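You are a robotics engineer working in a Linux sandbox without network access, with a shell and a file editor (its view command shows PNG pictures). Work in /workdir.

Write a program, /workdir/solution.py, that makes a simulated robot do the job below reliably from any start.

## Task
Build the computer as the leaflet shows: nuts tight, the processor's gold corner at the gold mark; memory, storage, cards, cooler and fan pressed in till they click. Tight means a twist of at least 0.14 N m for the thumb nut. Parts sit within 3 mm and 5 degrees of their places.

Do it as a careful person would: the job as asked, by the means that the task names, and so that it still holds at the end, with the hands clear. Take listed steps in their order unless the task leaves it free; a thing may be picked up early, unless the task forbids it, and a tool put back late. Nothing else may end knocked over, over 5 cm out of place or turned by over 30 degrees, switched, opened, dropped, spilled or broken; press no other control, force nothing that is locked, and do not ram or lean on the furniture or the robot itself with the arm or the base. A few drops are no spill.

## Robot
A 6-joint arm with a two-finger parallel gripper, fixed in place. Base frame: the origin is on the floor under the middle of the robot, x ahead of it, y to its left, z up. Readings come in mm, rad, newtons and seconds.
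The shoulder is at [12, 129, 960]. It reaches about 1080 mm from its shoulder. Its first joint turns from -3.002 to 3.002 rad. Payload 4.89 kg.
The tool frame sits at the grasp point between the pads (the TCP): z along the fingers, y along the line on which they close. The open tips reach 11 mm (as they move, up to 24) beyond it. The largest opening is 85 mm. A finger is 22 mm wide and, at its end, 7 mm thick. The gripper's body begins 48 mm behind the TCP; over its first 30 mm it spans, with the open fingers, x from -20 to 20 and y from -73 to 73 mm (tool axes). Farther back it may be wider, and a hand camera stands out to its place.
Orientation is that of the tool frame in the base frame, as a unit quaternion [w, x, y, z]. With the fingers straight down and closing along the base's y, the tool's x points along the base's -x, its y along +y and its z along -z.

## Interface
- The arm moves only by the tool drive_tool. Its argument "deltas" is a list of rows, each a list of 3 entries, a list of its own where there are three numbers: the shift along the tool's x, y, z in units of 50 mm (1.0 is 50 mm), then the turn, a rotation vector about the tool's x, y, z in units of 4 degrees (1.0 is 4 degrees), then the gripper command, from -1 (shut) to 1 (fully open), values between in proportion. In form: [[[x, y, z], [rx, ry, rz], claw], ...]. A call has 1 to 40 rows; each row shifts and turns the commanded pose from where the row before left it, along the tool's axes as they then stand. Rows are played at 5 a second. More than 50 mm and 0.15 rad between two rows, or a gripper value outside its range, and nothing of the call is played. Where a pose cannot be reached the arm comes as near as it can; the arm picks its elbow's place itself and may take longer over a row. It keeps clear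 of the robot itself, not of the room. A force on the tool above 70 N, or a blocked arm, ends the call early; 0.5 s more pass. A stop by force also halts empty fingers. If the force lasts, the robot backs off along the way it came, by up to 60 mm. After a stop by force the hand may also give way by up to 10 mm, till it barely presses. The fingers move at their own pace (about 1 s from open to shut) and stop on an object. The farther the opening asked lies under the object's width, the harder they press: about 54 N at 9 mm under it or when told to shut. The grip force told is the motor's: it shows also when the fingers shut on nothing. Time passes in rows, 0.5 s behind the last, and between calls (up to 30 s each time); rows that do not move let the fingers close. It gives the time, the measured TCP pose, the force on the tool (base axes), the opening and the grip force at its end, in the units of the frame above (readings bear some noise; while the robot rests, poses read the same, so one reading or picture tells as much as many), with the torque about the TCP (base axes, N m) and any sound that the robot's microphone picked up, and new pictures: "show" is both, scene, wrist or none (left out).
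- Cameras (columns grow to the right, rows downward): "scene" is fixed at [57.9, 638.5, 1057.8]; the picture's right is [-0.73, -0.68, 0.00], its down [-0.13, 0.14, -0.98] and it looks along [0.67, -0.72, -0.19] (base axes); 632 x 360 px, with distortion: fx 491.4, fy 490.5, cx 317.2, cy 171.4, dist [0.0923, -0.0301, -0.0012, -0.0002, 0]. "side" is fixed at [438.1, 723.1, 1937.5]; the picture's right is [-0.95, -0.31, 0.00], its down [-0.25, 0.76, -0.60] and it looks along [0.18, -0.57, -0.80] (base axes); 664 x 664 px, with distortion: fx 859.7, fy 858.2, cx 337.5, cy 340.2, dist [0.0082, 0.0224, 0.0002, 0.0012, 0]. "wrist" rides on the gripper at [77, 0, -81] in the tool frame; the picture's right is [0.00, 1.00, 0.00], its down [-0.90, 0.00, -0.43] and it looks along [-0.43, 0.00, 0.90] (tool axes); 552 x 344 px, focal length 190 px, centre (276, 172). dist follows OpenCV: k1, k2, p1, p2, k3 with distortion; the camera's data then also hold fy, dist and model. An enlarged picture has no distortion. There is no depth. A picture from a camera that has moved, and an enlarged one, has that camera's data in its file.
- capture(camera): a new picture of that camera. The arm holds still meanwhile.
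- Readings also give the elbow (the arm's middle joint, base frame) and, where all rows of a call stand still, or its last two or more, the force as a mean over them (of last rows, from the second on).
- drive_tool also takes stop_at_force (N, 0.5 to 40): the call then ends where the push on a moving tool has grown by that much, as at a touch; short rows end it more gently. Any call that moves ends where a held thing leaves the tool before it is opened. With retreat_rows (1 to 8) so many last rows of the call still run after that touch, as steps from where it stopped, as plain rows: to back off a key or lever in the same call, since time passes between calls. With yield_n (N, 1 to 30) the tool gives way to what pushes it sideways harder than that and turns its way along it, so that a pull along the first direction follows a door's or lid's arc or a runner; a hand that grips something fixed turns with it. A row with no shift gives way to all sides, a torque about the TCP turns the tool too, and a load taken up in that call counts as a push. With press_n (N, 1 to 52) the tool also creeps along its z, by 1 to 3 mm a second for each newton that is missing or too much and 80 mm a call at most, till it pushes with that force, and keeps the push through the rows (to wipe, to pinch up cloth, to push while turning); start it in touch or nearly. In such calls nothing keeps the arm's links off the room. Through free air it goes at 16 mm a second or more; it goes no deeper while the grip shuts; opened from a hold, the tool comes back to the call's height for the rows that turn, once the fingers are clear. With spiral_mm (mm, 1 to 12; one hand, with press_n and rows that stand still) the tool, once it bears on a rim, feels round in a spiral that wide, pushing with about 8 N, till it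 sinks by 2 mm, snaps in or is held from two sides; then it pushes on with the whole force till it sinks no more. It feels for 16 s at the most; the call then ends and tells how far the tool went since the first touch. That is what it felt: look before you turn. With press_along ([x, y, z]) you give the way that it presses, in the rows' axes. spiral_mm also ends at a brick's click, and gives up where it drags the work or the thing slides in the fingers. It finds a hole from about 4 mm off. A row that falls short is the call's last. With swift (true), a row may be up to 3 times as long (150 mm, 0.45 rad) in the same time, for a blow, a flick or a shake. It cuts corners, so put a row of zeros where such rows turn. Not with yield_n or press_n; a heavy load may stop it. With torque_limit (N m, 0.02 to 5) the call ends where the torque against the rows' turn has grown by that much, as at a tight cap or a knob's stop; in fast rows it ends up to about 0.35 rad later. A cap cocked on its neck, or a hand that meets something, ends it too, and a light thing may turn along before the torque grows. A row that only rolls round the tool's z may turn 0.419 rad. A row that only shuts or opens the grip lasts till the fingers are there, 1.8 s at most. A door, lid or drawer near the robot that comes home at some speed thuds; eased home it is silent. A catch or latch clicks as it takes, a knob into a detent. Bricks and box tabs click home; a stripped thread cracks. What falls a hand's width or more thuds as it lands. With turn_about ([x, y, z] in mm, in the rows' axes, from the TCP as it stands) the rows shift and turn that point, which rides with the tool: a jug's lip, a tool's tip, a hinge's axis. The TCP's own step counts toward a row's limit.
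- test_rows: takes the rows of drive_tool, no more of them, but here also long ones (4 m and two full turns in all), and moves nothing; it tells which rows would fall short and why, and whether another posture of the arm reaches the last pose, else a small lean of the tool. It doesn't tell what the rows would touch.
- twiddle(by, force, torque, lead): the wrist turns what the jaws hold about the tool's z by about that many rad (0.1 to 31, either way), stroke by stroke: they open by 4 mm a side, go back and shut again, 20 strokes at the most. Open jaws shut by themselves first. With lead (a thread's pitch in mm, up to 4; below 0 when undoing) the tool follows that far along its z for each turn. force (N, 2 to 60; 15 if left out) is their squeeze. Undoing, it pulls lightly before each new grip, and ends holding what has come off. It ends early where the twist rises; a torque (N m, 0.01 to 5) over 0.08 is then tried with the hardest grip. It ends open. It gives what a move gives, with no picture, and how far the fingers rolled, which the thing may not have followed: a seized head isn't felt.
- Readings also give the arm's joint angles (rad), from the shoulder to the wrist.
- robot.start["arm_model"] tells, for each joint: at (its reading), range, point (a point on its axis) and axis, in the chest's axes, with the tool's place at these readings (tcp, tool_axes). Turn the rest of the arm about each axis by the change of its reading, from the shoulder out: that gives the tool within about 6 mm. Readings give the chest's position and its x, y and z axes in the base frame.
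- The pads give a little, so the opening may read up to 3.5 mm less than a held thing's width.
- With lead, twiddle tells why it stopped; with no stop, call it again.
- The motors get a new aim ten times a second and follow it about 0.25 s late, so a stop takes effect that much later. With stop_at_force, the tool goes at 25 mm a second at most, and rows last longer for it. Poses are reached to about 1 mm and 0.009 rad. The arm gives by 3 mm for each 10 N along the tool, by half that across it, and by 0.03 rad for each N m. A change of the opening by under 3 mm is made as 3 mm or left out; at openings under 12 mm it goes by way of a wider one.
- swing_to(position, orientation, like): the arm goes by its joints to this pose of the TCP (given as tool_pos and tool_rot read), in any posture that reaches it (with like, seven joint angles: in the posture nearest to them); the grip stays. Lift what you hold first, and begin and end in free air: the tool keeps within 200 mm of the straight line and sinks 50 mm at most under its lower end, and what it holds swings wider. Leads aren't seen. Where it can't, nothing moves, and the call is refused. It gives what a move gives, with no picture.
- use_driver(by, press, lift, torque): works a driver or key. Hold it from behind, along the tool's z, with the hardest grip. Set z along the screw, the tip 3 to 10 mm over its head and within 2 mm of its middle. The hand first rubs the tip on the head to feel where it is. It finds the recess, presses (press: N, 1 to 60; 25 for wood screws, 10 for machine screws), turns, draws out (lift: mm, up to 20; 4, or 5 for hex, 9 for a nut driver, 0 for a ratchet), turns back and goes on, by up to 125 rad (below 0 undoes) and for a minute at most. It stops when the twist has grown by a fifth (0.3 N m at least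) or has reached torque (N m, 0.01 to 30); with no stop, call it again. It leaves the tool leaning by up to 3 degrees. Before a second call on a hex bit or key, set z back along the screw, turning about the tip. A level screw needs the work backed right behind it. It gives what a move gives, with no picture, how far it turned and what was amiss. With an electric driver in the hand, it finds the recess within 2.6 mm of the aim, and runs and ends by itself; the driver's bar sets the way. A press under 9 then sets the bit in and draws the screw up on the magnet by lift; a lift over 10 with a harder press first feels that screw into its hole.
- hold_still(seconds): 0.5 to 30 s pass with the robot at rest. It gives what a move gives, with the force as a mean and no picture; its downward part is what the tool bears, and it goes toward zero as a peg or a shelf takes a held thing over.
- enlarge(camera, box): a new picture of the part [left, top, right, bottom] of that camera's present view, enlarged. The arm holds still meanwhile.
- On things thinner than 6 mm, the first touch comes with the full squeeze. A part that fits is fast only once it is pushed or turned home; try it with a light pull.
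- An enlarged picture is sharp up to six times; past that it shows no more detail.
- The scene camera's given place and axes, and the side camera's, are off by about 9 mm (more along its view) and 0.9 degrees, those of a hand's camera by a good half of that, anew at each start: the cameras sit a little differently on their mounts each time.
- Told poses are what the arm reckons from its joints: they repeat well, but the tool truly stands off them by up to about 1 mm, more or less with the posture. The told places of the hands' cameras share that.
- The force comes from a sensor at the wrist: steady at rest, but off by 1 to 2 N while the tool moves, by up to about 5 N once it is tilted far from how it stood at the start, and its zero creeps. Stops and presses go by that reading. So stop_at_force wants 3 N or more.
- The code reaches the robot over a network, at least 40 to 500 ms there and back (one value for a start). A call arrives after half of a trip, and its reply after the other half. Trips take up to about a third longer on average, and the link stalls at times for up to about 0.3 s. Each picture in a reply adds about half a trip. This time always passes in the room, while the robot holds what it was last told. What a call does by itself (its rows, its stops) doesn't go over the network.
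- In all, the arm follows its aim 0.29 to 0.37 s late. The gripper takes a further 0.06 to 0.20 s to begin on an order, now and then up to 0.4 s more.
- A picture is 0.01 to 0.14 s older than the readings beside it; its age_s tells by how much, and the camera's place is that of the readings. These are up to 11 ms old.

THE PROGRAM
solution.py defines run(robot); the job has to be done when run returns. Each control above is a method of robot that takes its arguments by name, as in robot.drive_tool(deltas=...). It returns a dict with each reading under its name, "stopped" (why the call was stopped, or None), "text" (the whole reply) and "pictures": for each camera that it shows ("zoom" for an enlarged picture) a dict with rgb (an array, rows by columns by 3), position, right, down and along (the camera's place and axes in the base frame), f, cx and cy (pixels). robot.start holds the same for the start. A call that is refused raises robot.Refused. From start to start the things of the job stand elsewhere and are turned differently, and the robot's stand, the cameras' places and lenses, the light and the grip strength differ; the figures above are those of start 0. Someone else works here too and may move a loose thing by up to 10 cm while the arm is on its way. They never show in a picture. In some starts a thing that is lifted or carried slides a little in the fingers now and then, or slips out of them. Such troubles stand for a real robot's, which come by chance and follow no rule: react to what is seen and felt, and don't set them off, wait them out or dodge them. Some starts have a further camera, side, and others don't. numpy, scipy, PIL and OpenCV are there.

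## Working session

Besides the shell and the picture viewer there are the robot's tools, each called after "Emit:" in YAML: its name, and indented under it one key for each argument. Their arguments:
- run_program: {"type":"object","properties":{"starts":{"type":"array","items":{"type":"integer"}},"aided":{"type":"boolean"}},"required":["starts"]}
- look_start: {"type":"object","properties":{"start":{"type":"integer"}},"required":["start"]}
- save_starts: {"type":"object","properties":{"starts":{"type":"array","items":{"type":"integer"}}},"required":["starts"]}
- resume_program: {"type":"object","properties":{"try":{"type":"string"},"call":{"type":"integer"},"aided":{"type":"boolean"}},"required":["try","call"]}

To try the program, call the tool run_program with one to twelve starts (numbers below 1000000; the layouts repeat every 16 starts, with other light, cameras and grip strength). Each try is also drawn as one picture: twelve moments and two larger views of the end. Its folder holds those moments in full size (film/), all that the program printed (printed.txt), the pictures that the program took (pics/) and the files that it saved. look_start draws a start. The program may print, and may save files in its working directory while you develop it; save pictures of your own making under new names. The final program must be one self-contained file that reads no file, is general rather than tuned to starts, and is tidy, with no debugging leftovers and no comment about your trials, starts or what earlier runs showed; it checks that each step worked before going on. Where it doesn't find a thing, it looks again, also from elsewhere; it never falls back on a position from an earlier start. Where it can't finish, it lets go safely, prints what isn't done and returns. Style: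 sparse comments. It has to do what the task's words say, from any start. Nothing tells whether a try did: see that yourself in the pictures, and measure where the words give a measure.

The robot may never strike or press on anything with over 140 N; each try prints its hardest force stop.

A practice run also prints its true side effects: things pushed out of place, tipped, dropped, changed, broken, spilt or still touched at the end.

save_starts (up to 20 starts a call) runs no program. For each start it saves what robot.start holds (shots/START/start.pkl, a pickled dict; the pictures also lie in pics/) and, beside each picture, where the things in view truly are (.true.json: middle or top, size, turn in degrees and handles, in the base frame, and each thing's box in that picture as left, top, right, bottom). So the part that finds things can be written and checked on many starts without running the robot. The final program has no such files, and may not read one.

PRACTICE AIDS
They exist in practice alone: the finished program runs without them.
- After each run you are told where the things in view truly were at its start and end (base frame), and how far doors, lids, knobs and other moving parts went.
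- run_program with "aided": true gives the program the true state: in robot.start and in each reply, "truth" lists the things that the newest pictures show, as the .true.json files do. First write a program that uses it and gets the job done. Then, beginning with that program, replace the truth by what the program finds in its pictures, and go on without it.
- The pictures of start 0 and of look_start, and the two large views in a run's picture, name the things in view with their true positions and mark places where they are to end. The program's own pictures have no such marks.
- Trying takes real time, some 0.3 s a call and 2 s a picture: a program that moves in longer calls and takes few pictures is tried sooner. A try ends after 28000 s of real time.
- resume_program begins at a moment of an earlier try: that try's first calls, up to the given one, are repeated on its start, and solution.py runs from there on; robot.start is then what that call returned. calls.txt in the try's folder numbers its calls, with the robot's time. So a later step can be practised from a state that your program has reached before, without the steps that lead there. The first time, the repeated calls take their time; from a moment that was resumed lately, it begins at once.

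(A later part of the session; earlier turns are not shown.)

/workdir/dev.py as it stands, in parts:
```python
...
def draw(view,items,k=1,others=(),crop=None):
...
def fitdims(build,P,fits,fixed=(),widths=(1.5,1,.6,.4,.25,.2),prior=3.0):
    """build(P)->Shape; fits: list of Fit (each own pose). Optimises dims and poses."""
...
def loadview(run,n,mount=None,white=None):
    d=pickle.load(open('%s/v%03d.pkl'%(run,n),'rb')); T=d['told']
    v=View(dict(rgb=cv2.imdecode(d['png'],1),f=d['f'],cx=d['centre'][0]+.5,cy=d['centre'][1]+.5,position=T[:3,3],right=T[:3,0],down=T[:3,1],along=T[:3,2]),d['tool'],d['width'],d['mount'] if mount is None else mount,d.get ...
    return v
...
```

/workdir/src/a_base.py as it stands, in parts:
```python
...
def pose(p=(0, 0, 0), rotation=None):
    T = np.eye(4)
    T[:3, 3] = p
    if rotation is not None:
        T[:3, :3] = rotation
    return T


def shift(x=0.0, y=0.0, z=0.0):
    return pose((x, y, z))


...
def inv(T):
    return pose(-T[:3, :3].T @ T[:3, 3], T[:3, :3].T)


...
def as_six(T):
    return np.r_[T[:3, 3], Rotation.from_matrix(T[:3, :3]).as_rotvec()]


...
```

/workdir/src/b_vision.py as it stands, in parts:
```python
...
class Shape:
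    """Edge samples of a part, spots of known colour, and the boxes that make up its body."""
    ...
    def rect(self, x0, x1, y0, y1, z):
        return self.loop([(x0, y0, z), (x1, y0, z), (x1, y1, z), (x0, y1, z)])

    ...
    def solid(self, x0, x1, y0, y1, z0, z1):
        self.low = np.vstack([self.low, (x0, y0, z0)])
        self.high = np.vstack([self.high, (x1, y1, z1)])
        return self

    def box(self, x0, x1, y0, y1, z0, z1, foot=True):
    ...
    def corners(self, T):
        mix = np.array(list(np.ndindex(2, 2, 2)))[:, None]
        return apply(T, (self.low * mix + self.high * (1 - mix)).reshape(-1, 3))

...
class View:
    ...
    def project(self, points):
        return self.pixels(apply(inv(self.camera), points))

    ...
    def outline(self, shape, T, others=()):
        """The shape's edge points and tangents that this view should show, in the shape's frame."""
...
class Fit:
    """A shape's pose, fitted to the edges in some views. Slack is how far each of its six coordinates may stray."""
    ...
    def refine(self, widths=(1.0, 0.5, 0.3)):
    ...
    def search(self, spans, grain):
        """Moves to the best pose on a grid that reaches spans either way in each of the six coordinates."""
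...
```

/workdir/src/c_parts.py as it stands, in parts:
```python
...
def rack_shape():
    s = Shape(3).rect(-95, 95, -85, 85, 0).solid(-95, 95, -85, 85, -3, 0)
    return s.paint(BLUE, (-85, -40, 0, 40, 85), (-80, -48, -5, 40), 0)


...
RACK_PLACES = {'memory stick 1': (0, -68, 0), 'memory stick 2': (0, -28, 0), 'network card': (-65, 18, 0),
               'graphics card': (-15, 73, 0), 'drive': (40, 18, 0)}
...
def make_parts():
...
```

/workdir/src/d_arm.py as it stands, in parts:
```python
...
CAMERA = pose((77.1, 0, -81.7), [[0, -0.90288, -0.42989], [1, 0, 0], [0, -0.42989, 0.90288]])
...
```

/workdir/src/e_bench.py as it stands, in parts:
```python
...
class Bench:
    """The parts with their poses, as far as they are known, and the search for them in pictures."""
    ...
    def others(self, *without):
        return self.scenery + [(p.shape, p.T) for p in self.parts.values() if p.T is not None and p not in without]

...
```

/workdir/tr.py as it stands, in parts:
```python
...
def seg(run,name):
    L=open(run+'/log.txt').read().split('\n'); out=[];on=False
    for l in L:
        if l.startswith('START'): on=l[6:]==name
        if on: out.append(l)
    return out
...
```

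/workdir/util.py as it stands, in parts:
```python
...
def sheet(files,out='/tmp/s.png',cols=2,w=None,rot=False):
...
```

```bash
cd /workdir; cat > /tmp/a.py <<'E'
from dev import *
ims=[]
for s in (16,19,21,28,30):
    run='runs/020_start%d'%s
    cps=sorted(glob.glob(run+'/cp*.pkl')); cp=pickle.load(open(cps[0],'rb'))
    b=Bench()
    for n,(T,f) in cp['parts'].items(): b.parts[n].T=T
    vs=[loadview(run,int(f[-7:-4]),cp['arm']['mount'],cp['arm']['white']) for f in sorted(glob.glob(run+'/v*.pkl')) if int(f[-7:-4])<=cp['calls']]
    for name in RACK_PLACES:
        p=b.parts[name]
        use=[v for v in vs[4:] if len(v.outline(p.shape,p.T,b.others(p))[0])>0.2*len(p.shape.points)]
        f=Fit(p.shape,p.T,use,(5,2,3,0.1,0.2,0.03),b.others(p)).search((3,1,2,0.05,0.15,0),1.3).refine()
        print(s,name,len(use),(as_six(inv(p.T)@f.T)*(1,1,1,1e3,1e3,1e3)).round(1),'%.2f'%f.support)
    if s in(16,28):
        p=b.rack; v=max(vs[4:],key=lambda v:len(v.outline(p.shape,p.T)[0])*v.f)
        uv=v.project(p.shape.corners(p.T)); lo=np.maximum(uv.min(0)-30,0).astype(int); hi=(uv.max(0)+30).astype(int)
        ims.append(cv2.resize(v.rgb[lo[1]:hi[1],lo[0]:hi[0]],None,fx=2,fy=2,interpolation=cv2.INTER_CUBIC))
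sheet(ims,cols=2,w=600)
E
python3 - < /tmp/a.py
```

```text
16 memory stick 1 3 [ 0.   1.6  1.  66.5 -4.8 -4.5] 0.90
16 memory stick 2 4 [-0.1  1.6  1.8 78.7  5.3  0. ] 0.91
16 network card 4 [-0.1  0.9  1.1 16.3 -1.4 -4. ] 0.76
16 graphics card 4 [ 0.2  2.1  1.9 60.2 -2.9 -0.4] 0.88
16 drive 4 [ 0.5  1.   1.7 22.3 -9.6 -1.4] 0.86
19 memory stick 1 4 [-0.3  1.7  1.4 75.  14.3  2.7] 0.84
19 memory stick 2 4 [-0.2  2.   1.9 92.1 12.6  2.8] 0.91
19 network card 4 [ -0.4  -0.4   2.3 -19.7   5.7   5.3] 0.71
19 graphics card 2 [ 0.4  4.2  2.3 97.3 -2.3  4.8] 0.86
19 drive 4 [ 0.3  0.5  1.   8.3 -3.7 -2.7] 0.80
21 memory stick 1 4 [ 0.1  1.3  0.2 46.6  0.1 -0.6] 0.79
21 memory stick 2 4 [ 0.1  1.6  1.3 71.6 -1.3  0. ] 0.92
21 network card 4 [ -0.2  -0.7   2.  -21.8   3.1   5.7] 0.78
21 graphics card 3 [ 0.1  2.4  1.9 63.5 -0.5 -0.1] 0.88
21 drive 4 [ 0.3  0.9  0.9 15.2 -4.3  2.5] 0.82
28 memory stick 1 5 [-0.3  1.4  1.9 78.6  7.6  2. ] 0.88
28 memory stick 2 7 [-0.2  1.6  2.2 93.8  9.9  3.2] 0.87
28 network card 7 [-0.1 -0.5  2.5 -7.5  0.2 -2.1] 0.76
28 graphics card 6 [ 0.5  2.6  1.  67.3  1.4  1.3] 0.90
28 drive 6 [  0.8   1.4   2.4  42.8 -18.2  -4.7] 0.87
30 memory stick 1 3 [-0.1  1.9  0.7 69.9  1.  -1.3] 0.82
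30 memory stick 2 4 [-0.2  1.8  1.7 82.   9.6  2.6] 0.89
30 network card 4 [ -0.2  -0.8   2.3 -24.    4.2  -1.7] 0.77
30 graphics card 4 [ 0.3  3.   2.  77.7 -0.4  3.7] 0.87
30 drive 4 [ 0.2  0.6  1.  10.  -3.4  0.4] 0.81
```

View /tmp/s.png

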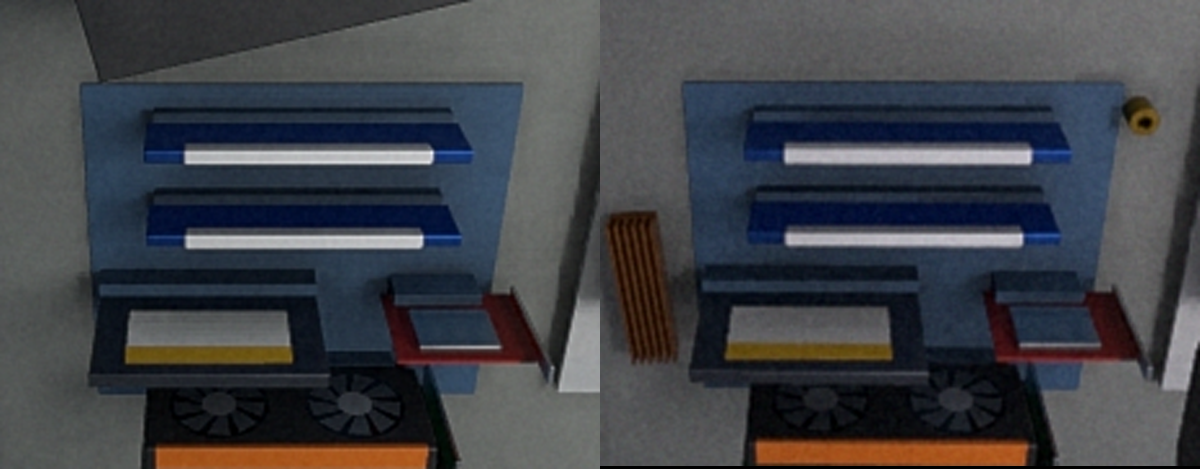

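```bash
cd /workdir; cat > /tmp/a.py <<'E'
from dev import *
from tr import seg
ims=[]
for s in (16,17,24,28):
    run='runs/020_start%d'%s
    cps=sorted(glob.glob(run+'/cp*.pkl')); cp=pickle.load(open(cps[0],'rb'))
    R=cp['parts']['rack'][0]; sh=rack_shape()
    for name in ('network card','drive','power supply'):
        ns=[int(l.split()[1]) for l in seg(run,name) if l.startswith('  view')]
        v=loadview(run,ns[0])
        if s in(16,17): ims.append(v.rgb)
        print(s,name,ns[:3],len(v.outline(sh,R)[0]),v.f)
sheet(ims,cols=3,w=450)
E
python3 - < /tmp/a.py; grep -h "twists\|NUT\|STROKE" runs/020_start1[6789]/log.txt | cut -c1-150 | head -30; ls runs/004_start10 | head -60 | tr '\n' ' '
```

```text
16 network card [258, 260, 265] 83 767.1
16 drive [296, 298, 303] 131 530.7
16 power supply [317, 319, 324] 126 400.6
17 network card [275, 277, 282] 83 774.4
17 drive [321, 323, 328] 130 531.1
17 power supply [343, 345, 350] 66 397.3
24 network card [325, 327, 332] 84 746.8
24 drive [364, 366, 371] 130 537.2
24 power supply [386, 388, 393] 153 384.2
28 network card [274, 276, 281] 84 790.7
28 drive [311, 313, 318] 128 573.8
28 power supply [354, 356, 361] 81 405.4
STROKE 5.600000000000005 ((0, 0, 13), 0, 0) (np.float64(2.422781758199024), np.float64(-3.177218241800981))
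twists [0.   0.19 0.31]
NUT turned 39.440000000000026 0.3100970052318789
STROKE 5.600000000000005 ((0, 0, 13), 0, 0) (np.float64(2.422830068895094), np.float64(-3.177169931104911))
twists [0.  0.3]
NUT turned 39.32000000000003 0.2995126447004933
STROKE 2.400000000000002 ((0, 0, 13), 0, 22) (np.float64(0.9267537516023345), np.float64(-1.4732462483976676))
twists [ 0.   -0.02  0.01]
twists [ 0.   -0.03 -0.05]
twists [ 0.   -0.06 -0.04]
twists [ 0.   -0.01 -0.02]
twists [ 0.   -0.02 -0.01]
twists [ 0.   -0.01  0.01]
twists [0.   0.01 0.04]
twists [0.   0.19 0.28]
NUT turned 45.12000000000005 0.2781596825956969
STROKE 5.600000000000005 ((0, 0, 13), 0, 0) (np.float64(2.293648242749837), np.float64(-3.306351757250168))
twists [0.   0.29]
NUT turned 39.32000000000003 0.2900813169360826
boardA.pkl boardA.png boardB.pkl boardB.png boardC.pkl boardC.png calls.txt coolA.pkl coolA.png coolB.pkl coolB.png coolC.pkl coolC.png fanA.pkl fanA.png fanB.pkl fanB.png film film.png pics printed.txt rackA.pkl rackA.png rackB.pkl rackB.png rackC.pkl rackC.png rackD.pkl rackD.png solution.py trayA.pkl trayA.png trayB.pkl trayB.png trayC.pkl trayC.png 
```

View /tmp/s.png

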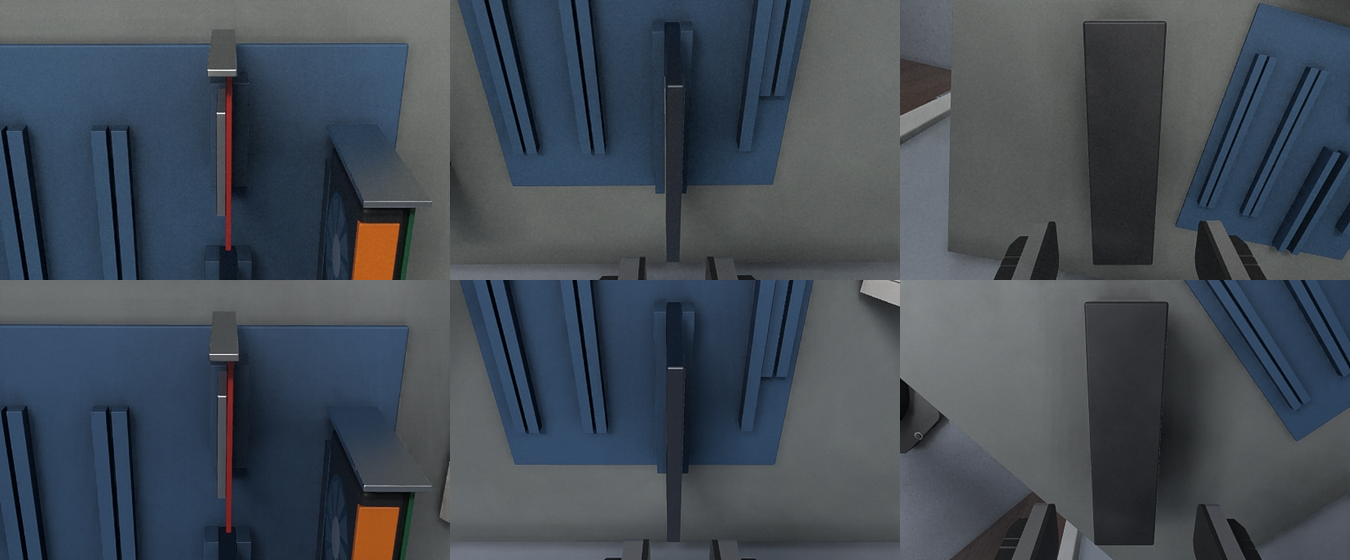

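```bash
cd /workdir; cat > /tmp/a.py <<'E'
from dev import *
from tr import seg
def build(P):
    s=Shape(3).rect(-95,95,-85,85,0).solid(-95,95,-85,85,-3,0)
    for n,(x,y) in dict(m=(0,-68),M=(0,-28),n=(-65,18),d=(40,18),g=(-15,73)).items():
        k=n.lower()
        for side in (-1,1):
            s.box(x+P[k+'x0'],x+P[k+'x1'],*sorted((y+side*P[k+'i'],y+side*P[k+'o'])),0,P[k+'h'])
    s.box(-15+P['sx0'],-15+P['sx1'],73+P['sy0'],73+P['sy1'],0,P['sh'])
    return s
P=dict(mx0=-64,mx1=64,mi=1.1,mo=5,mh=7,nx0=-20,nx1=20,ni=1.2,no=5.2,nh=20,dx0=-50,dx1=50,di=4,do=8,dh=20,gx0=-42,gx1=42,gi=1.2,go=5,gh=7,sx0=-45,sx1=82,sy0=-14,sy1=-7,sh=10)
fits=[];show=[]
parts=make_parts()
for s in (16,17,24,28,19,21,30):
    run='runs/020_start%d'%s
    cps=sorted(glob.glob(run+'/cp*.pkl')); cp=pickle.load(open(cps[0],'rb'))
    R=cp['parts']['rack'][0]
    card=lambda *ns:[(parts[n].shape,R@shift(*RACK_PLACES[n])) for n in ns]
    for name,left in (('network card',('network card','graphics card','drive')),('drive',('drive',)),('power supply',())):
        ns=[int(l.split()[1]) for l in seg(run,name) if l.startswith('  view')]
        if ns: fits.append(Fit(build(P),R,[loadview(run,ns[0])],(1,1,1,.003,.003,.003),card(*left)))
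    vs=[loadview(run,int(f[-7:-4]),cp['arm']['mount'],cp['arm']['white']) for f in sorted(glob.glob(run+'/v*.pkl')) if int(f[-7:-4])<=cp['calls']][4:]
    fits.append(Fit(build(P),R,[v for v in vs if len(v.outline(rack_shape(),R)[0])>80],(1,1,1,.003,.003,.003),card(*RACK_PLACES)))
P=fitdims(build,P,fits,widths=(2,1.5,1,.6,.4),prior=5)
ims=[draw(f.views[0],[(f.shape,f.T)],k=2,others=f.others,crop=20) for f in (fits[1],fits[2],fits[3],fits[10])]
sheet(ims,cols=2,w=700)
E
python3 - < /tmp/a.py
```

```text
mx0=-62.48 mx1=63.89 mi=0.94 mo=6.58 mh=8.47 nx0=-19.07 nx1=20.74 ni=0.58 no=5.61 nh=17.08 dx0=-46.60 dx1=51.74 di=6.08 do=7.68 dh=20.62 gx0=-42.86 gx1=43.64 gi=0.82 go=7.29 gh=4.38 sx0=-46.08 sx1=76.30 sy0=-13.86 sy1=-8.73 sh=10.20
```

View /tmp/s.png

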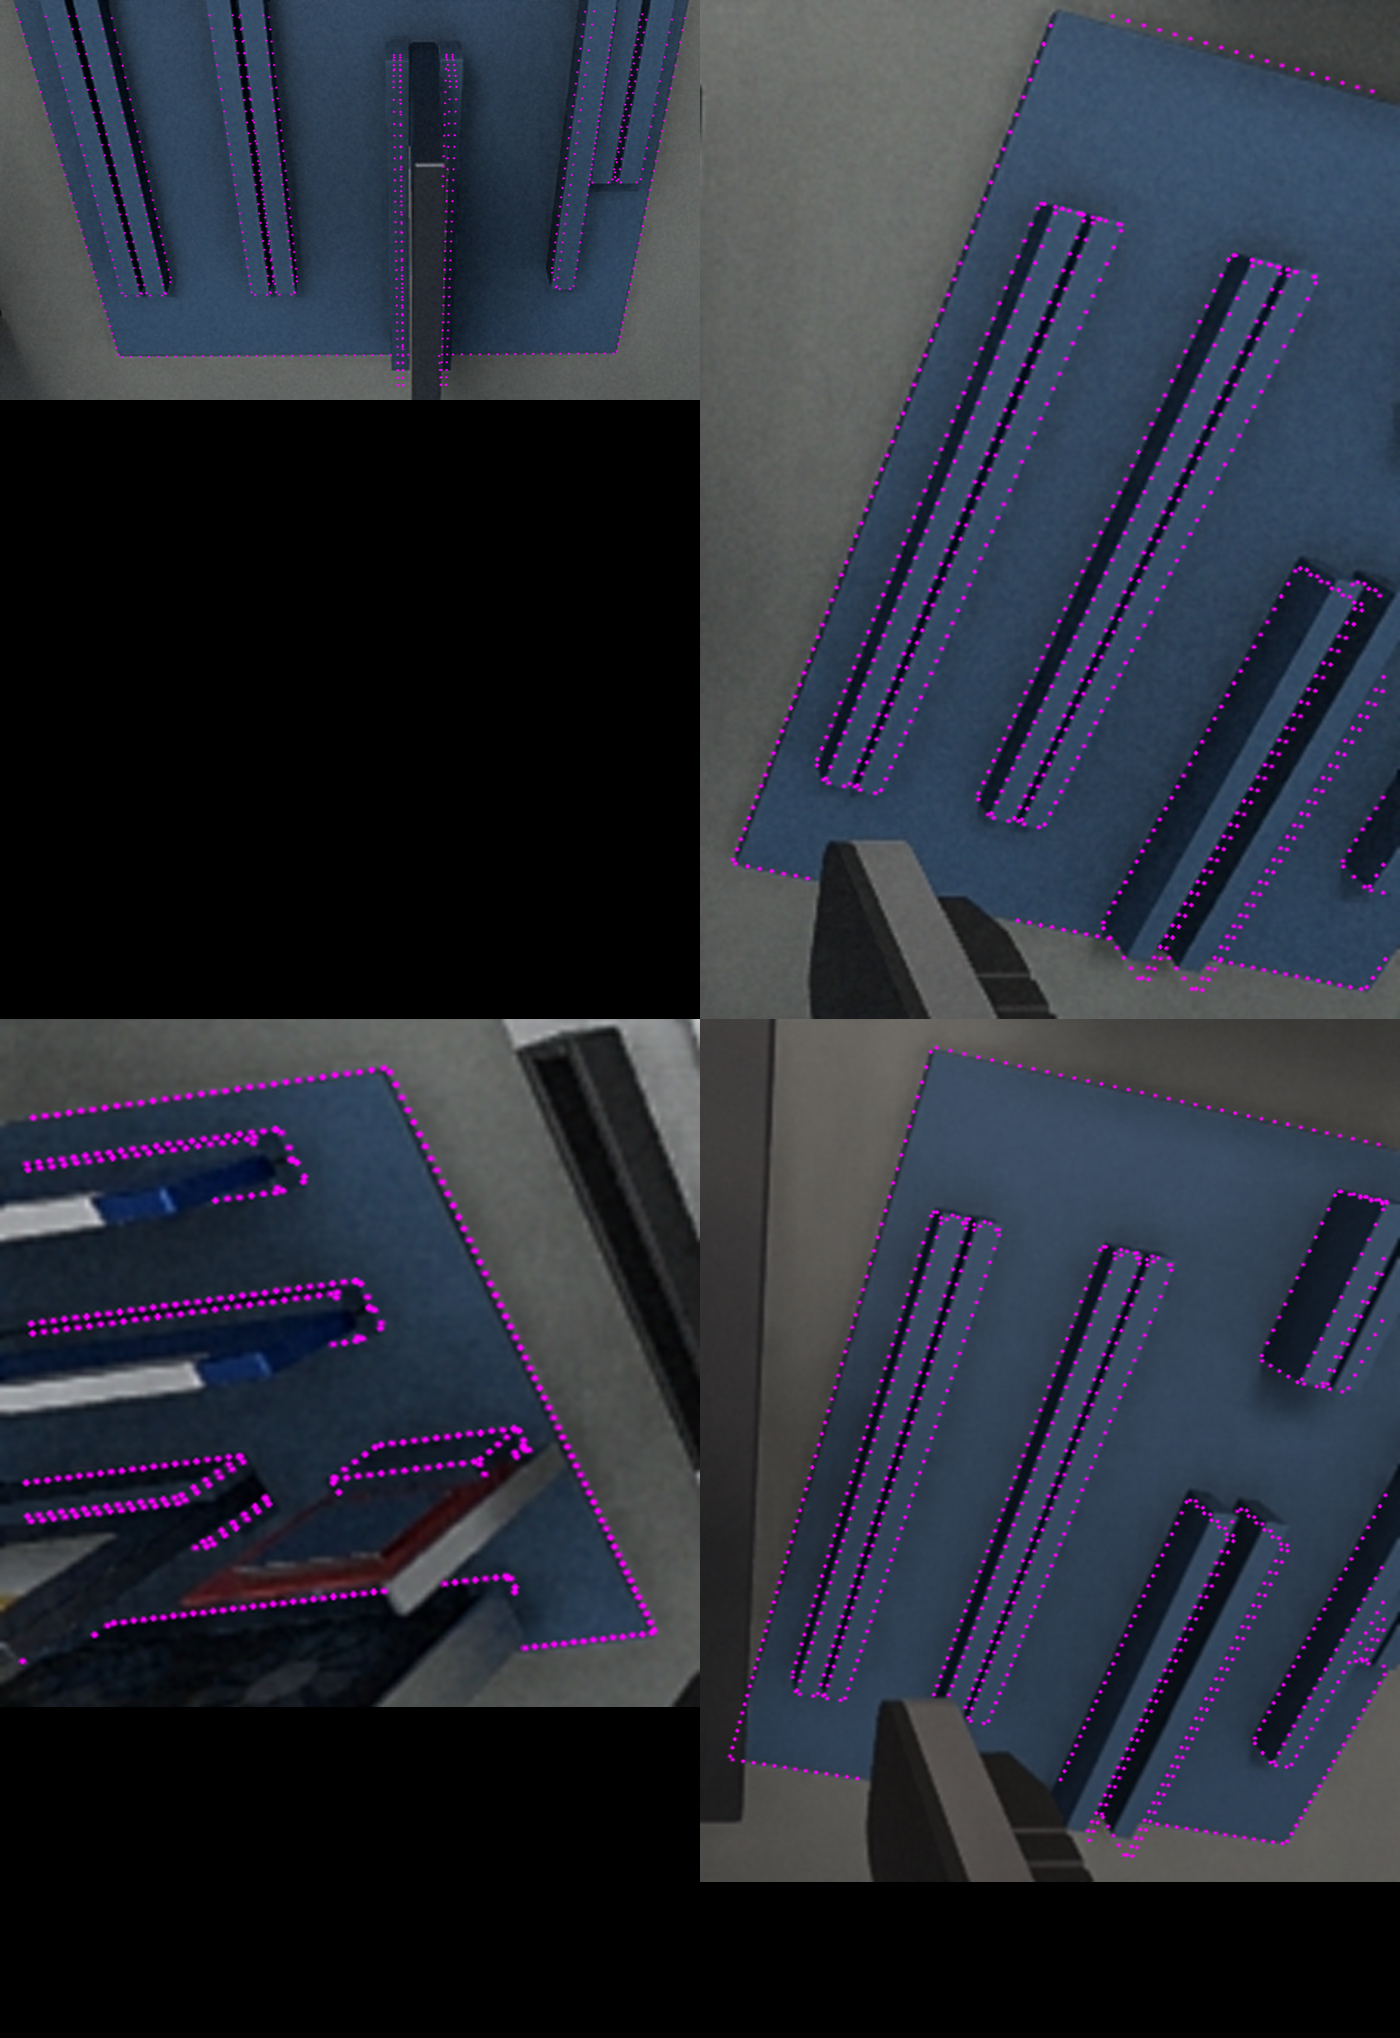

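```bash
cd /workdir; sed -i 's/^P=dict(mx0.*/P=dict(mx0=-64,mx1=64,mi=0.9,mo=6.9,mh=7,nx0=-20,nx1=20,ni=1,no=7,nh=16,dx0=-50,dx1=50,di=3.9,do=9.9,dh=16,gx0=-42,gx1=42,gi=1,go=7,gh=7,sx0=-45,sx1=78,sy0=-14,sy1=-8,sh=10)/; s/widths=(2,1.5,1,.6,.4),prior=5/widths=(1,.6,.4,.3),prior=2/; /^ims=/d; /^sheet/d' /tmp/a.py; python3 - < /tmp/a.py; python3 - <<'E'
import pickle
d=pickle.load(open('/workdir/shots/0/start.pkl','rb'))
print({k:(v if k not in('rgb',) else v.shape) for k,v in d['pictures']['scene'].items()})
print([(j['at'],j['range']) for j in d['arm_model']['joints']] if 'joints' in d['arm_model'] else d['arm_model'].keys())
E
grep -h "heard" runs/020_start*/log.txt | grep -o "heard[^|]*" | sort | uniq -c | sort -rn | head; grep -h -B1 "^LOST" runs/020_start*/log.txt | grep "#" | cut -c1-60,130-260
```

```text
mx0=-62.51 mx1=64.19 mi=0.93 mo=6.82 mh=7.79 nx0=-18.85 nx1=20.83 ni=-0.00 no=6.12 nh=16.93 dx0=-48.83 dx1=50.40 di=3.43 do=9.43 dh=13.49 gx0=-44.31 gx1=43.25 gi=0.86 go=6.77 gh=5.52 sx0=-45.97 sx1=75.83 sy0=-15.23 sy1=-8.70 sh=10.66
{'position': array([  57.9,  638.5, 1057.8]), 'right': array([-0.7293, -0.6842,  0.    ]), 'down': array([-0.132 ,  0.1407, -0.9812]), 'along': array([ 0.6713, -0.7156, -0.193 ]), 'f': 491.4, 'cx': 317.2, 'cy': 171.4, 'fy': 490.5, 'dist': array([ 0.0923, -0.0301, -0.0012, -0.0002,  0.    ]), 'model': 'radial', 'age_s': 0.041, 'rgb': (360, 632, 3)}
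dict_keys(['at', 'range', 'point', 'axis', 'slides', 'tcp', 'tool_axes'])
     29 heard: snap
     26 heard: snap 
      5 heard: thud 
      4 heard: pop
      1 heard: thud, thud 
      1 heard: thud
  #170 359.6 n13 at [668.2   0.1 896.7] e [-88.5  85.5  75.9 thud | stopped in row 7: the held thing left the tool; the commanded pose is now the measured one
  #240 492.3 n23 at [752.6 -39.2 951.4] e [-3.6 82.6 23.9] [heard: thud, thud | stopped in row 19: the held thing left the tool; the commanded pose is now the measured one
  #98 189.3 n17 at [940.1 104.1 903.7] e [-72.2  60.   75.1]eard: thud | stopped in row 11: the held thing left the tool; the commanded pose is now the measured one
  #173 381.2 n13 at [ 757.1 -134.7  830.4] e [ 0.1 -0.3  8.8n row 12: the held thing left the tool; the commanded pose is now the measured one
  #186 418.6 n3 at [ 788.  -513.5  810.3] e [0.2 0.  0.9] [  row 3: the force on the tool passed its limit at 78 N (the readings are from after the stop); the commanded pose is now the measur
  #103 193.7 n3 at [ 671.4 -318.9  795.8] e [ 0.2 -0.3  0.1] in row 3: the held thing left the tool; the commanded pose is now the measured one
  #221 491.1 n19 at [ 298.3 -677.7  911.1] e [-173.3 -161.7 .0 g 48  stopped in row 6: the held thing left the tool; the commanded pose is now the measured one
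  #49 112.5 n12 at [ 776.6 -205.1  832.5] e [-0.1 -1.2  2.8]d: thud | stopped in row 11: the held thing left the tool; the commanded pose is now the measured one
  #237 609.1 n19 at [ 863.2 -382.8  909.7] e [ -33.6 -228.2 w 0.0 g 46  heard: thud | stopped in row 7: the held thing left the tool; the commanded pose is now the measured one
  #250 519.8 n14 at [792.3 118.6 973.1] e [-66.  187.5  45.3heard: thud | stopped in row 8: the held thing left the tool; the commanded pose is now the measured one
  #312 651.8 n3 at [ 873.3 -349.6  828.5] e [-0.3  0.4  0.3]ped in row 3: the held thing left the tool; the commanded pose is now the measured one
```

```bash
cd /workdir; grep -l "passed its limit" runs/020_start*/log.txt; python3 tr.py 020 25 "memory stick 1" "memory stick" 230 | head -24; python3 - <<'E'
import pickle
d=pickle.load(open('/workdir/shots/0/start.pkl','rb'))
print(d['arm_model']['range'])
E
```

```text
runs/020_start20/log.txt
runs/020_start25/log.txt
runs/020_start30/log.txt
START memory stick 1
PLAN memory stick 1 (((0, 0, 30), 0, 0), 0) 0.2 True 0
 #180 408.1 n13 at [787. -514.3 882.1] e [-0.6 -0.3 -0.9] [3 -6 -1] F [0.5 0.4 0.8] w 15.5 g 0 
 view 181 [789, -515, 761] y0 t2 z[743, 779] [829, -515, 761] y0 t2 z[743, 779]
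confirm memory stick 1 [-0.12 0.45 1.05 0. 0. -0. ] sup 0.98 q 0.95 349
 #182 412.2 n14 at [786.8 -513.9 818.5] e [-0.7 0.1 -0.5] [4 0 1] F [0.6 0.5 0.4] w 15.5 g 0 {'saf': 5} 
 view 183 [789, -515, 761] y0 t2 z[743, 779] [829, -515, 761] y0 t2 z[743, 779]
confirm memory stick 1 [0.31 0.33 0.34 0. 0. -0. ] sup 0.97 q 0.62 219
 #184 414.9 n7 at [787.5 -513.2 789.2] e [-0.3 0.3 -0.2] [2 0 1] F [0.2 0.1 0.6] w 15.5 g 0 {'saf': 5} 
 #185 416.8 n2 at [788.6 -513.3 789. ] e [0.8 0.2 -0.4] [2 -6 1] F [2.7 0. 0.4] w 5.9 g 56 
 #186 418.6 n3 at [788. -513.5 810.3] e [0.2 0. 0.9] [4 -1 1] F [0.3 0. -0.2] w 0.0 g 47 stopped in row 3: the force on the tool passed its limit at 78 N (the readings are from after the stop); the commanded pose is now the measur
LOST memory stick 1
 #187 420.3 n2 at [787.5 -513.3 809.4] e [-0.5 0.2 -0.9] [-1 1 0] F [0.6 0.4 0.2] w 12.1 g 0 
 view 188 [797, -520, 753] y180 t109 z[743, 764] [828, -515, 761] y0 t2 z[743, 779]
 #189 421.9 n2 at [787.6 -513.3 839.3] e [-0.4 0.2 -1. ] [0 0 0] F [0.2 -0.2 0.1] w 12.1 g 0 
 #190 425.0 n11 at [738.5 -478. 986.6] e [-0. 0.5 -0.2] [-1 0 -2] F [1.2 0.4 -0.3] w 12.1 g 0 
 view 191 [797, -520, 753] y180 t109 z[743, 764] [828, -515, 761] y0 t2 z[743, 779]
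confirm power supply [0.35 0.57 0.7 0. -0. -0. ] sup 0.95 q 0.87 320
confirm network card [-0.12 0.38 0.09 0.01 -0. 0.02] sup 0.79 q 0.70 754
found memory stick 1 None
 #192 427.9 n7 at [671.2 -553.9 1071.6] e [-0.1 -0. 0.4] [0 -2 0] F [0.1 0.3 0.5] w 12.1 g 0 
 view 193 [797, -520, 753] y180 t109 z[743, 764] [828, -515, 761] y0 t2 z[743, 779]
 view 194 [797, -520, 753] y180 t109 z[743, 764] [828, -515, 761] y0 t2 z[743, 779]
 #195 431.1 n8 at [671.7 -303.4 1071.3] e [0.4 0.5 0.4] [-2 -2 0] F [0.3 -0.6 0.5] w 12.1 g 0 
[[-2.96706, 2.96706], [-1.65806, 1.95477], [0.0, 0.0], [0.03491, 2.86234], [-1.15192, 4.76475], [-2.96706, 2.96706], [-3.05433, 3.05433]]
```

```bash
cd /workdir; python3 tr.py 020 18 "graphics card" "drive" 210 | cut -c1-210; grep -h -B3 "passed its limit" runs/020_start{20,30}/log.txt | cut -c1-200
```

```text
START graphics card
PLAN graphics card (((-36, -7.3, 59), 0, 52), 18) 18.6 True 0
 #374 873.0 n14 at [946.2 -381.1 869.8] e [0.2 0.4 0.6] [-2 3 2] F [3.2 0.2 0.2] w 35.9 g 0 
 view 375 [925, -555, 778] y0 t0 z[743, 813]
confirm graphics card [0.25 -4.35 -0.2 -0.01 0. -0. ] sup 0.76 q 0.70 659
 #376 877.4 n15 at [962.1 -434.2 828.4] e [-0.4 -0.4 -0.1] [3 0 2] F [2.2 0.6 0.2] w 35.9 g 0 {'saf': 5} 
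 view 377 [925, -555, 778] y0 t0 z[743, 813]
confirm graphics card [-0.72 3.6 1.55 0.01 0. 0. ] sup 0.90 q 0.50 305
 #378 880.2 n7 at [968.6 -453.5 812.3] e [-0.5 0.2 -0.1] [2 -4 0] F [2.6 0.2 -0.4] w 35.9 g 0 {'saf': 5} 
 #379 882.2 n2 at [967.9 -452.9 812.6] e [-1.2 0.8 0.2] [1 -12 -29] F [6. 0.2 -0.3] w 24.9 g 52 
 #380 883.7 n3 at [968.1 -453.5 822.3] e [-1. 0.2 -10.1] [25 -11 -31] F [10.8 -1.9 -14.9] w 23.9 g 52 
 #381 888.2 n18 at [798.4 -81.4 869.1] e [-11.4 -4.3 1.3] [-23 8 29] F [2.4 -0.5 -1.9] w 18.8 g 52 
 view 382 [925, -555, 778] y0 t0 z[743, 813]
held graphics card [0.5 2.1 0.2 -31.2 -0.1 15.9] [1.7 2.2 4.7 -25.8 282.7 9.7] sup 0.72 0.97 gain 0.73 239 SLID
 #383 891.1 n6 at [802.2 -74.1 849. ] e [-5.2 -1.9 0.7] [-14 5 19] F [3.2 0.8 -2.6] w 18.8 g 52 {'saf': 5} 
 view 384 [925, -555, 778] y0 t0 z[743, 813]
held graphics card [2.5 2.1 0.5 -31.9 4.9 16.5] [1.7 2.2 5. -24.7 315. 9.3] sup 0.84 0.98 gain 0.73 506 SLID
 #385 893.3 n2 at [801.2 -73.1 846.9] e [-5.4 -2.4 0.6] [-13 4 12] F [3. -0.8 -2. ] w 18.8 g 52 
 #386 895.1 n5 at [802.2 -72.4 834.1] e [-4.4 -1.7 3.4] [-18 7 14] F [2.8 -0.4 -0.4] w 18.8 g 52 {'saf': 5} stopped in row 5: touch
 off [-4.15 -2.81 0.38 -18.21 7.32 14.03]
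 off [-4.15 -2.81 0.38 -18.21 7.32 14.03]
 #387 896.8 n4 at [802.6 -71.1 833.7] e [-3.6 -0.2 -0.9] [-38 3 7] F [-5.8 1.9 28.8] w 18.8 g 52 {P50.0} 
 #388 898.5 n4 at [802.7 -70.9 833.6] e [0.1 0.2 -0.1] [-4 0 0] F [-10.6 3.2 48.3] w 18.8 g 51 {P50.0} 
 #389 900.2 n4 at [802.5 -71. 833.6] e [-0.2 -0.1 0. ] [2 -2 0] F [-10.3 3.4 49.2] w 18.8 g 52 {P50.0} 
 #390 903.1 n10 at [802.2 -72.8 833.9] e [-0.3 -1.8 0.3] [26 5 5] F [1.6 0.6 7. ] w 18.8 g 52 {P1.0} 
 #391 904.6 n3 at [802.2 -72.8 833.9] e [0. 0. 0.] [0 0 0] F [2.8 0.2 -1. ] w 18.8 g 52 {P1.0} 
 off [-4.16 -3.01 0.02 -15.1 6.44 12.85]
RESULT graphics card clicks 0 height 0.0
 off [-4.16 -3.01 0.02 -15.1 6.44 12.85]
 #392 906.1 n2 at [802.1 -72.8 833.9] e [-0.1 0. 0. ] [0 0 0] F [2.6 -0.2 -0.7] w 22.8 g 0 
 #393 907.4 n2 at [803.3 -35.7 847. ] e [-0.2 -0.7 0.1] [0 0 0] F [3. 0.2 -1.2] w 22.8 g 0 
 view 394 [925, -555, 778] y0 t0 z[743, 813]
INSPECT graphics card [0.5 4.7 -1.8 26.2 -3.3 -30.5] sup 0.24 q 0.07 196
  #70 142.1 n10 at [ 960.2 -102.9  803. ] e [-0.4  0.8 29.9] [ 1 -4  4] F [ 0.5 -0.3  0.3] M [0.01 0.   0.07] w 12.7 g 61 {'stop_at_force': 5} stopped in row 4: touch
== checkpoint 70 touched spacer 3 cpu 44
   off [-0.31  0.91 25.89  1.35 -3.75  4.47]
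  #71 148.8 n8 at [ 962.1 -103.6  776.5] e [  1.6  -0.1 -26.5] [ 1 -3  1] F [-0.4 -0.   5.5] M [-0.07  0.04  0.04] w 12.7 g 61 {'press_n': 10.0, 'spiral_mm': 3} the tool went since the first touch: [2
  #72 150.1 n2 at [ 961.7 -103.2  776.4] e [-0.4  0.4 -0.1] [0 2 0] F [0.  0.1 0.7] M [-0.02 -0.02  0.05] w 12.7 g 61 {'press_n': 1.0} stopped in row 1: the force on the tool passed its limit at 70 N 
--
  #397 810.9 n3 at [ 706.3 -428.   840. ] e [ 0.   0.6 -0.1] [ 1  1 -1] F [ 0.2  0.2 -6.8] M [-0.02  0.04  0.  ] w 40.5 g 66  
== checkpoint 397 taken power supply cpu 83
route 125 0 8.0
  #398 815.2 n18 at [ 822.8 -209.2  917.3] e [ 1.5 -1.5 47.1] [  9 -14   9] F [-2.6  0.3  0.5] M [0.13 0.15 0.07] w 40.5 g 66  stopped in row 18: the force on the tool passed its limit at 80 N (the re
```

```bash
cd /workdir; python3 - <<'E'
from dev import *
for s in sorted(glob.glob('shots/*/start.pkl'),key=lambda f:int(f.split('/')[1])):
    d=pickle.load(open(s,'rb')); w=d['pictures']['wrist']; c=d['pictures']['scene']
    q=d['tool_rot']; T=pose(d['tool_pos'],Rotation.from_quat([*q[1:],q[0]]).as_matrix())
    C=pose(w['position'],np.stack([w[k] for k in('right','down','along')],1))
    print(s.split('/')[1],w['rgb'].shape[:2],w['f'],w['cx'],w['cy'],'dist' in w,as_six(inv(CAMERA)@inv(T)@C).round(2)[:3],c['rgb'].shape[:2],c['f'],c['position'].round(),c['dist'][:2],np.array(d['chest position']),'side' in d['pictures'])
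E
```

```text
0 (344, 552) 190.2 276.0 172.0 False [-0.4  -0.09 -0.27] (360, 632) 491.4 [  58.  638. 1058.] [ 0.09 -0.03] [ -0.1   0.  959.9] True
1 (344, 552) 190.2 276.0 172.0 False [-0.8   0.37  0.4 ] (360, 632) 497.1 [ 119.  666. 1341.] [ 0.09 -0.03] [  0.    0.1 960.1] True
2 (344, 552) 190.2 276.0 172.0 False [-0.04 -0.58 -0.17] (360, 632) 497.1 [ 143.  564. 1141.] [ 0.09 -0.03] [  0.1  -0.1 959.8] True
3 (344, 552) 190.2 276.0 172.0 False [-0.24 -0.4  -0.08] (360, 632) 497.1 [ 293.  751. 1246.] [ 0.09 -0.03] [ -0.1   0.  960. ] True
4 (344, 552) 190.2 276.0 172.0 False [ 0.5  -0.18 -0.09] (360, 632) 497.1 [ 558.  934. 1255.] [ 0.09 -0.03] [  0.1   0.1 959.9] True
5 (344, 552) 190.2 276.0 172.0 False [ 0.3  -0.03  0.38] (360, 632) 490.5 [ 107.  699. 1191.] [ 0.09 -0.03] [ -0.1   0.  960. ] True
6 (344, 552) 190.2 276.0 172.0 False [0.24 0.67 0.15] (360, 632) 497.1 [ 179.  719. 1128.] [ 0.09 -0.03] [  0.   -0.1 959.8] True
7 (344, 552) 190.2 276.0 172.0 False [-0.16 -0.49 -0.28] (360, 632) 497.1 [-101.  577. 1237.] [ 0.09 -0.03] [ -0.1   0.1 960. ] True
8 (344, 552) 190.2 276.0 172.0 False [-0.4   0.54  0.26] (360, 632) 497.1 [ -37.  534. 1207.] [ 0.09 -0.03] [  0.   0. 960.] True
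9 (344, 552) 190.2 276.0 172.0 False [0.6  0.08 0.2 ] (360, 632) 497.1 [ -34.  414. 1150.] [ 0.09 -0.03] [ -0.   -0.1 959.9] True
10 (344, 552) 190.2 276.0 172.0 False [-0.46 -0.15 -0.24] (360, 632) 497.1 [  50.  801. 1224.] [ 0.09 -0.03] [ -0.  -0. 960.] True
11 (344, 552) 190.2 276.0 172.0 False [ 0.04 -0.55 -0.32] (360, 632) 497.1 [ 116.  629. 1297.] [ 0.09 -0.03] [  0.   -0.1 960. ] True
12 (344, 552) 190.2 276.0 172.0 False [-0.61 -0.04  0.09] (360, 632) 497.1 [ 497.  549. 1220.] [ 0.09 -0.03] [  0.1  -0.1 960.2] True
13 (344, 552) 190.2 276.0 172.0 False [0.49 0.35 0.11] (360, 632) 497.1 [ 343.  746. 1195.] [ 0.09 -0.03] [ -0.   -0.  959.9] True
14 (344, 552) 190.2 276.0 172.0 False [-0.54  0.4   0.08] (360, 632) 497.1 [ 364.  869. 1166.] [ 0.09 -0.03] [ -0.1   0.  959.8] True
15 (344, 552) 190.2 276.0 172.0 False [0.66 0.4  0.08] (360, 632) 497.1 [ 555.  872. 1070.] [ 0.09 -0.03] [  0.   -0.1 960. ] True
```

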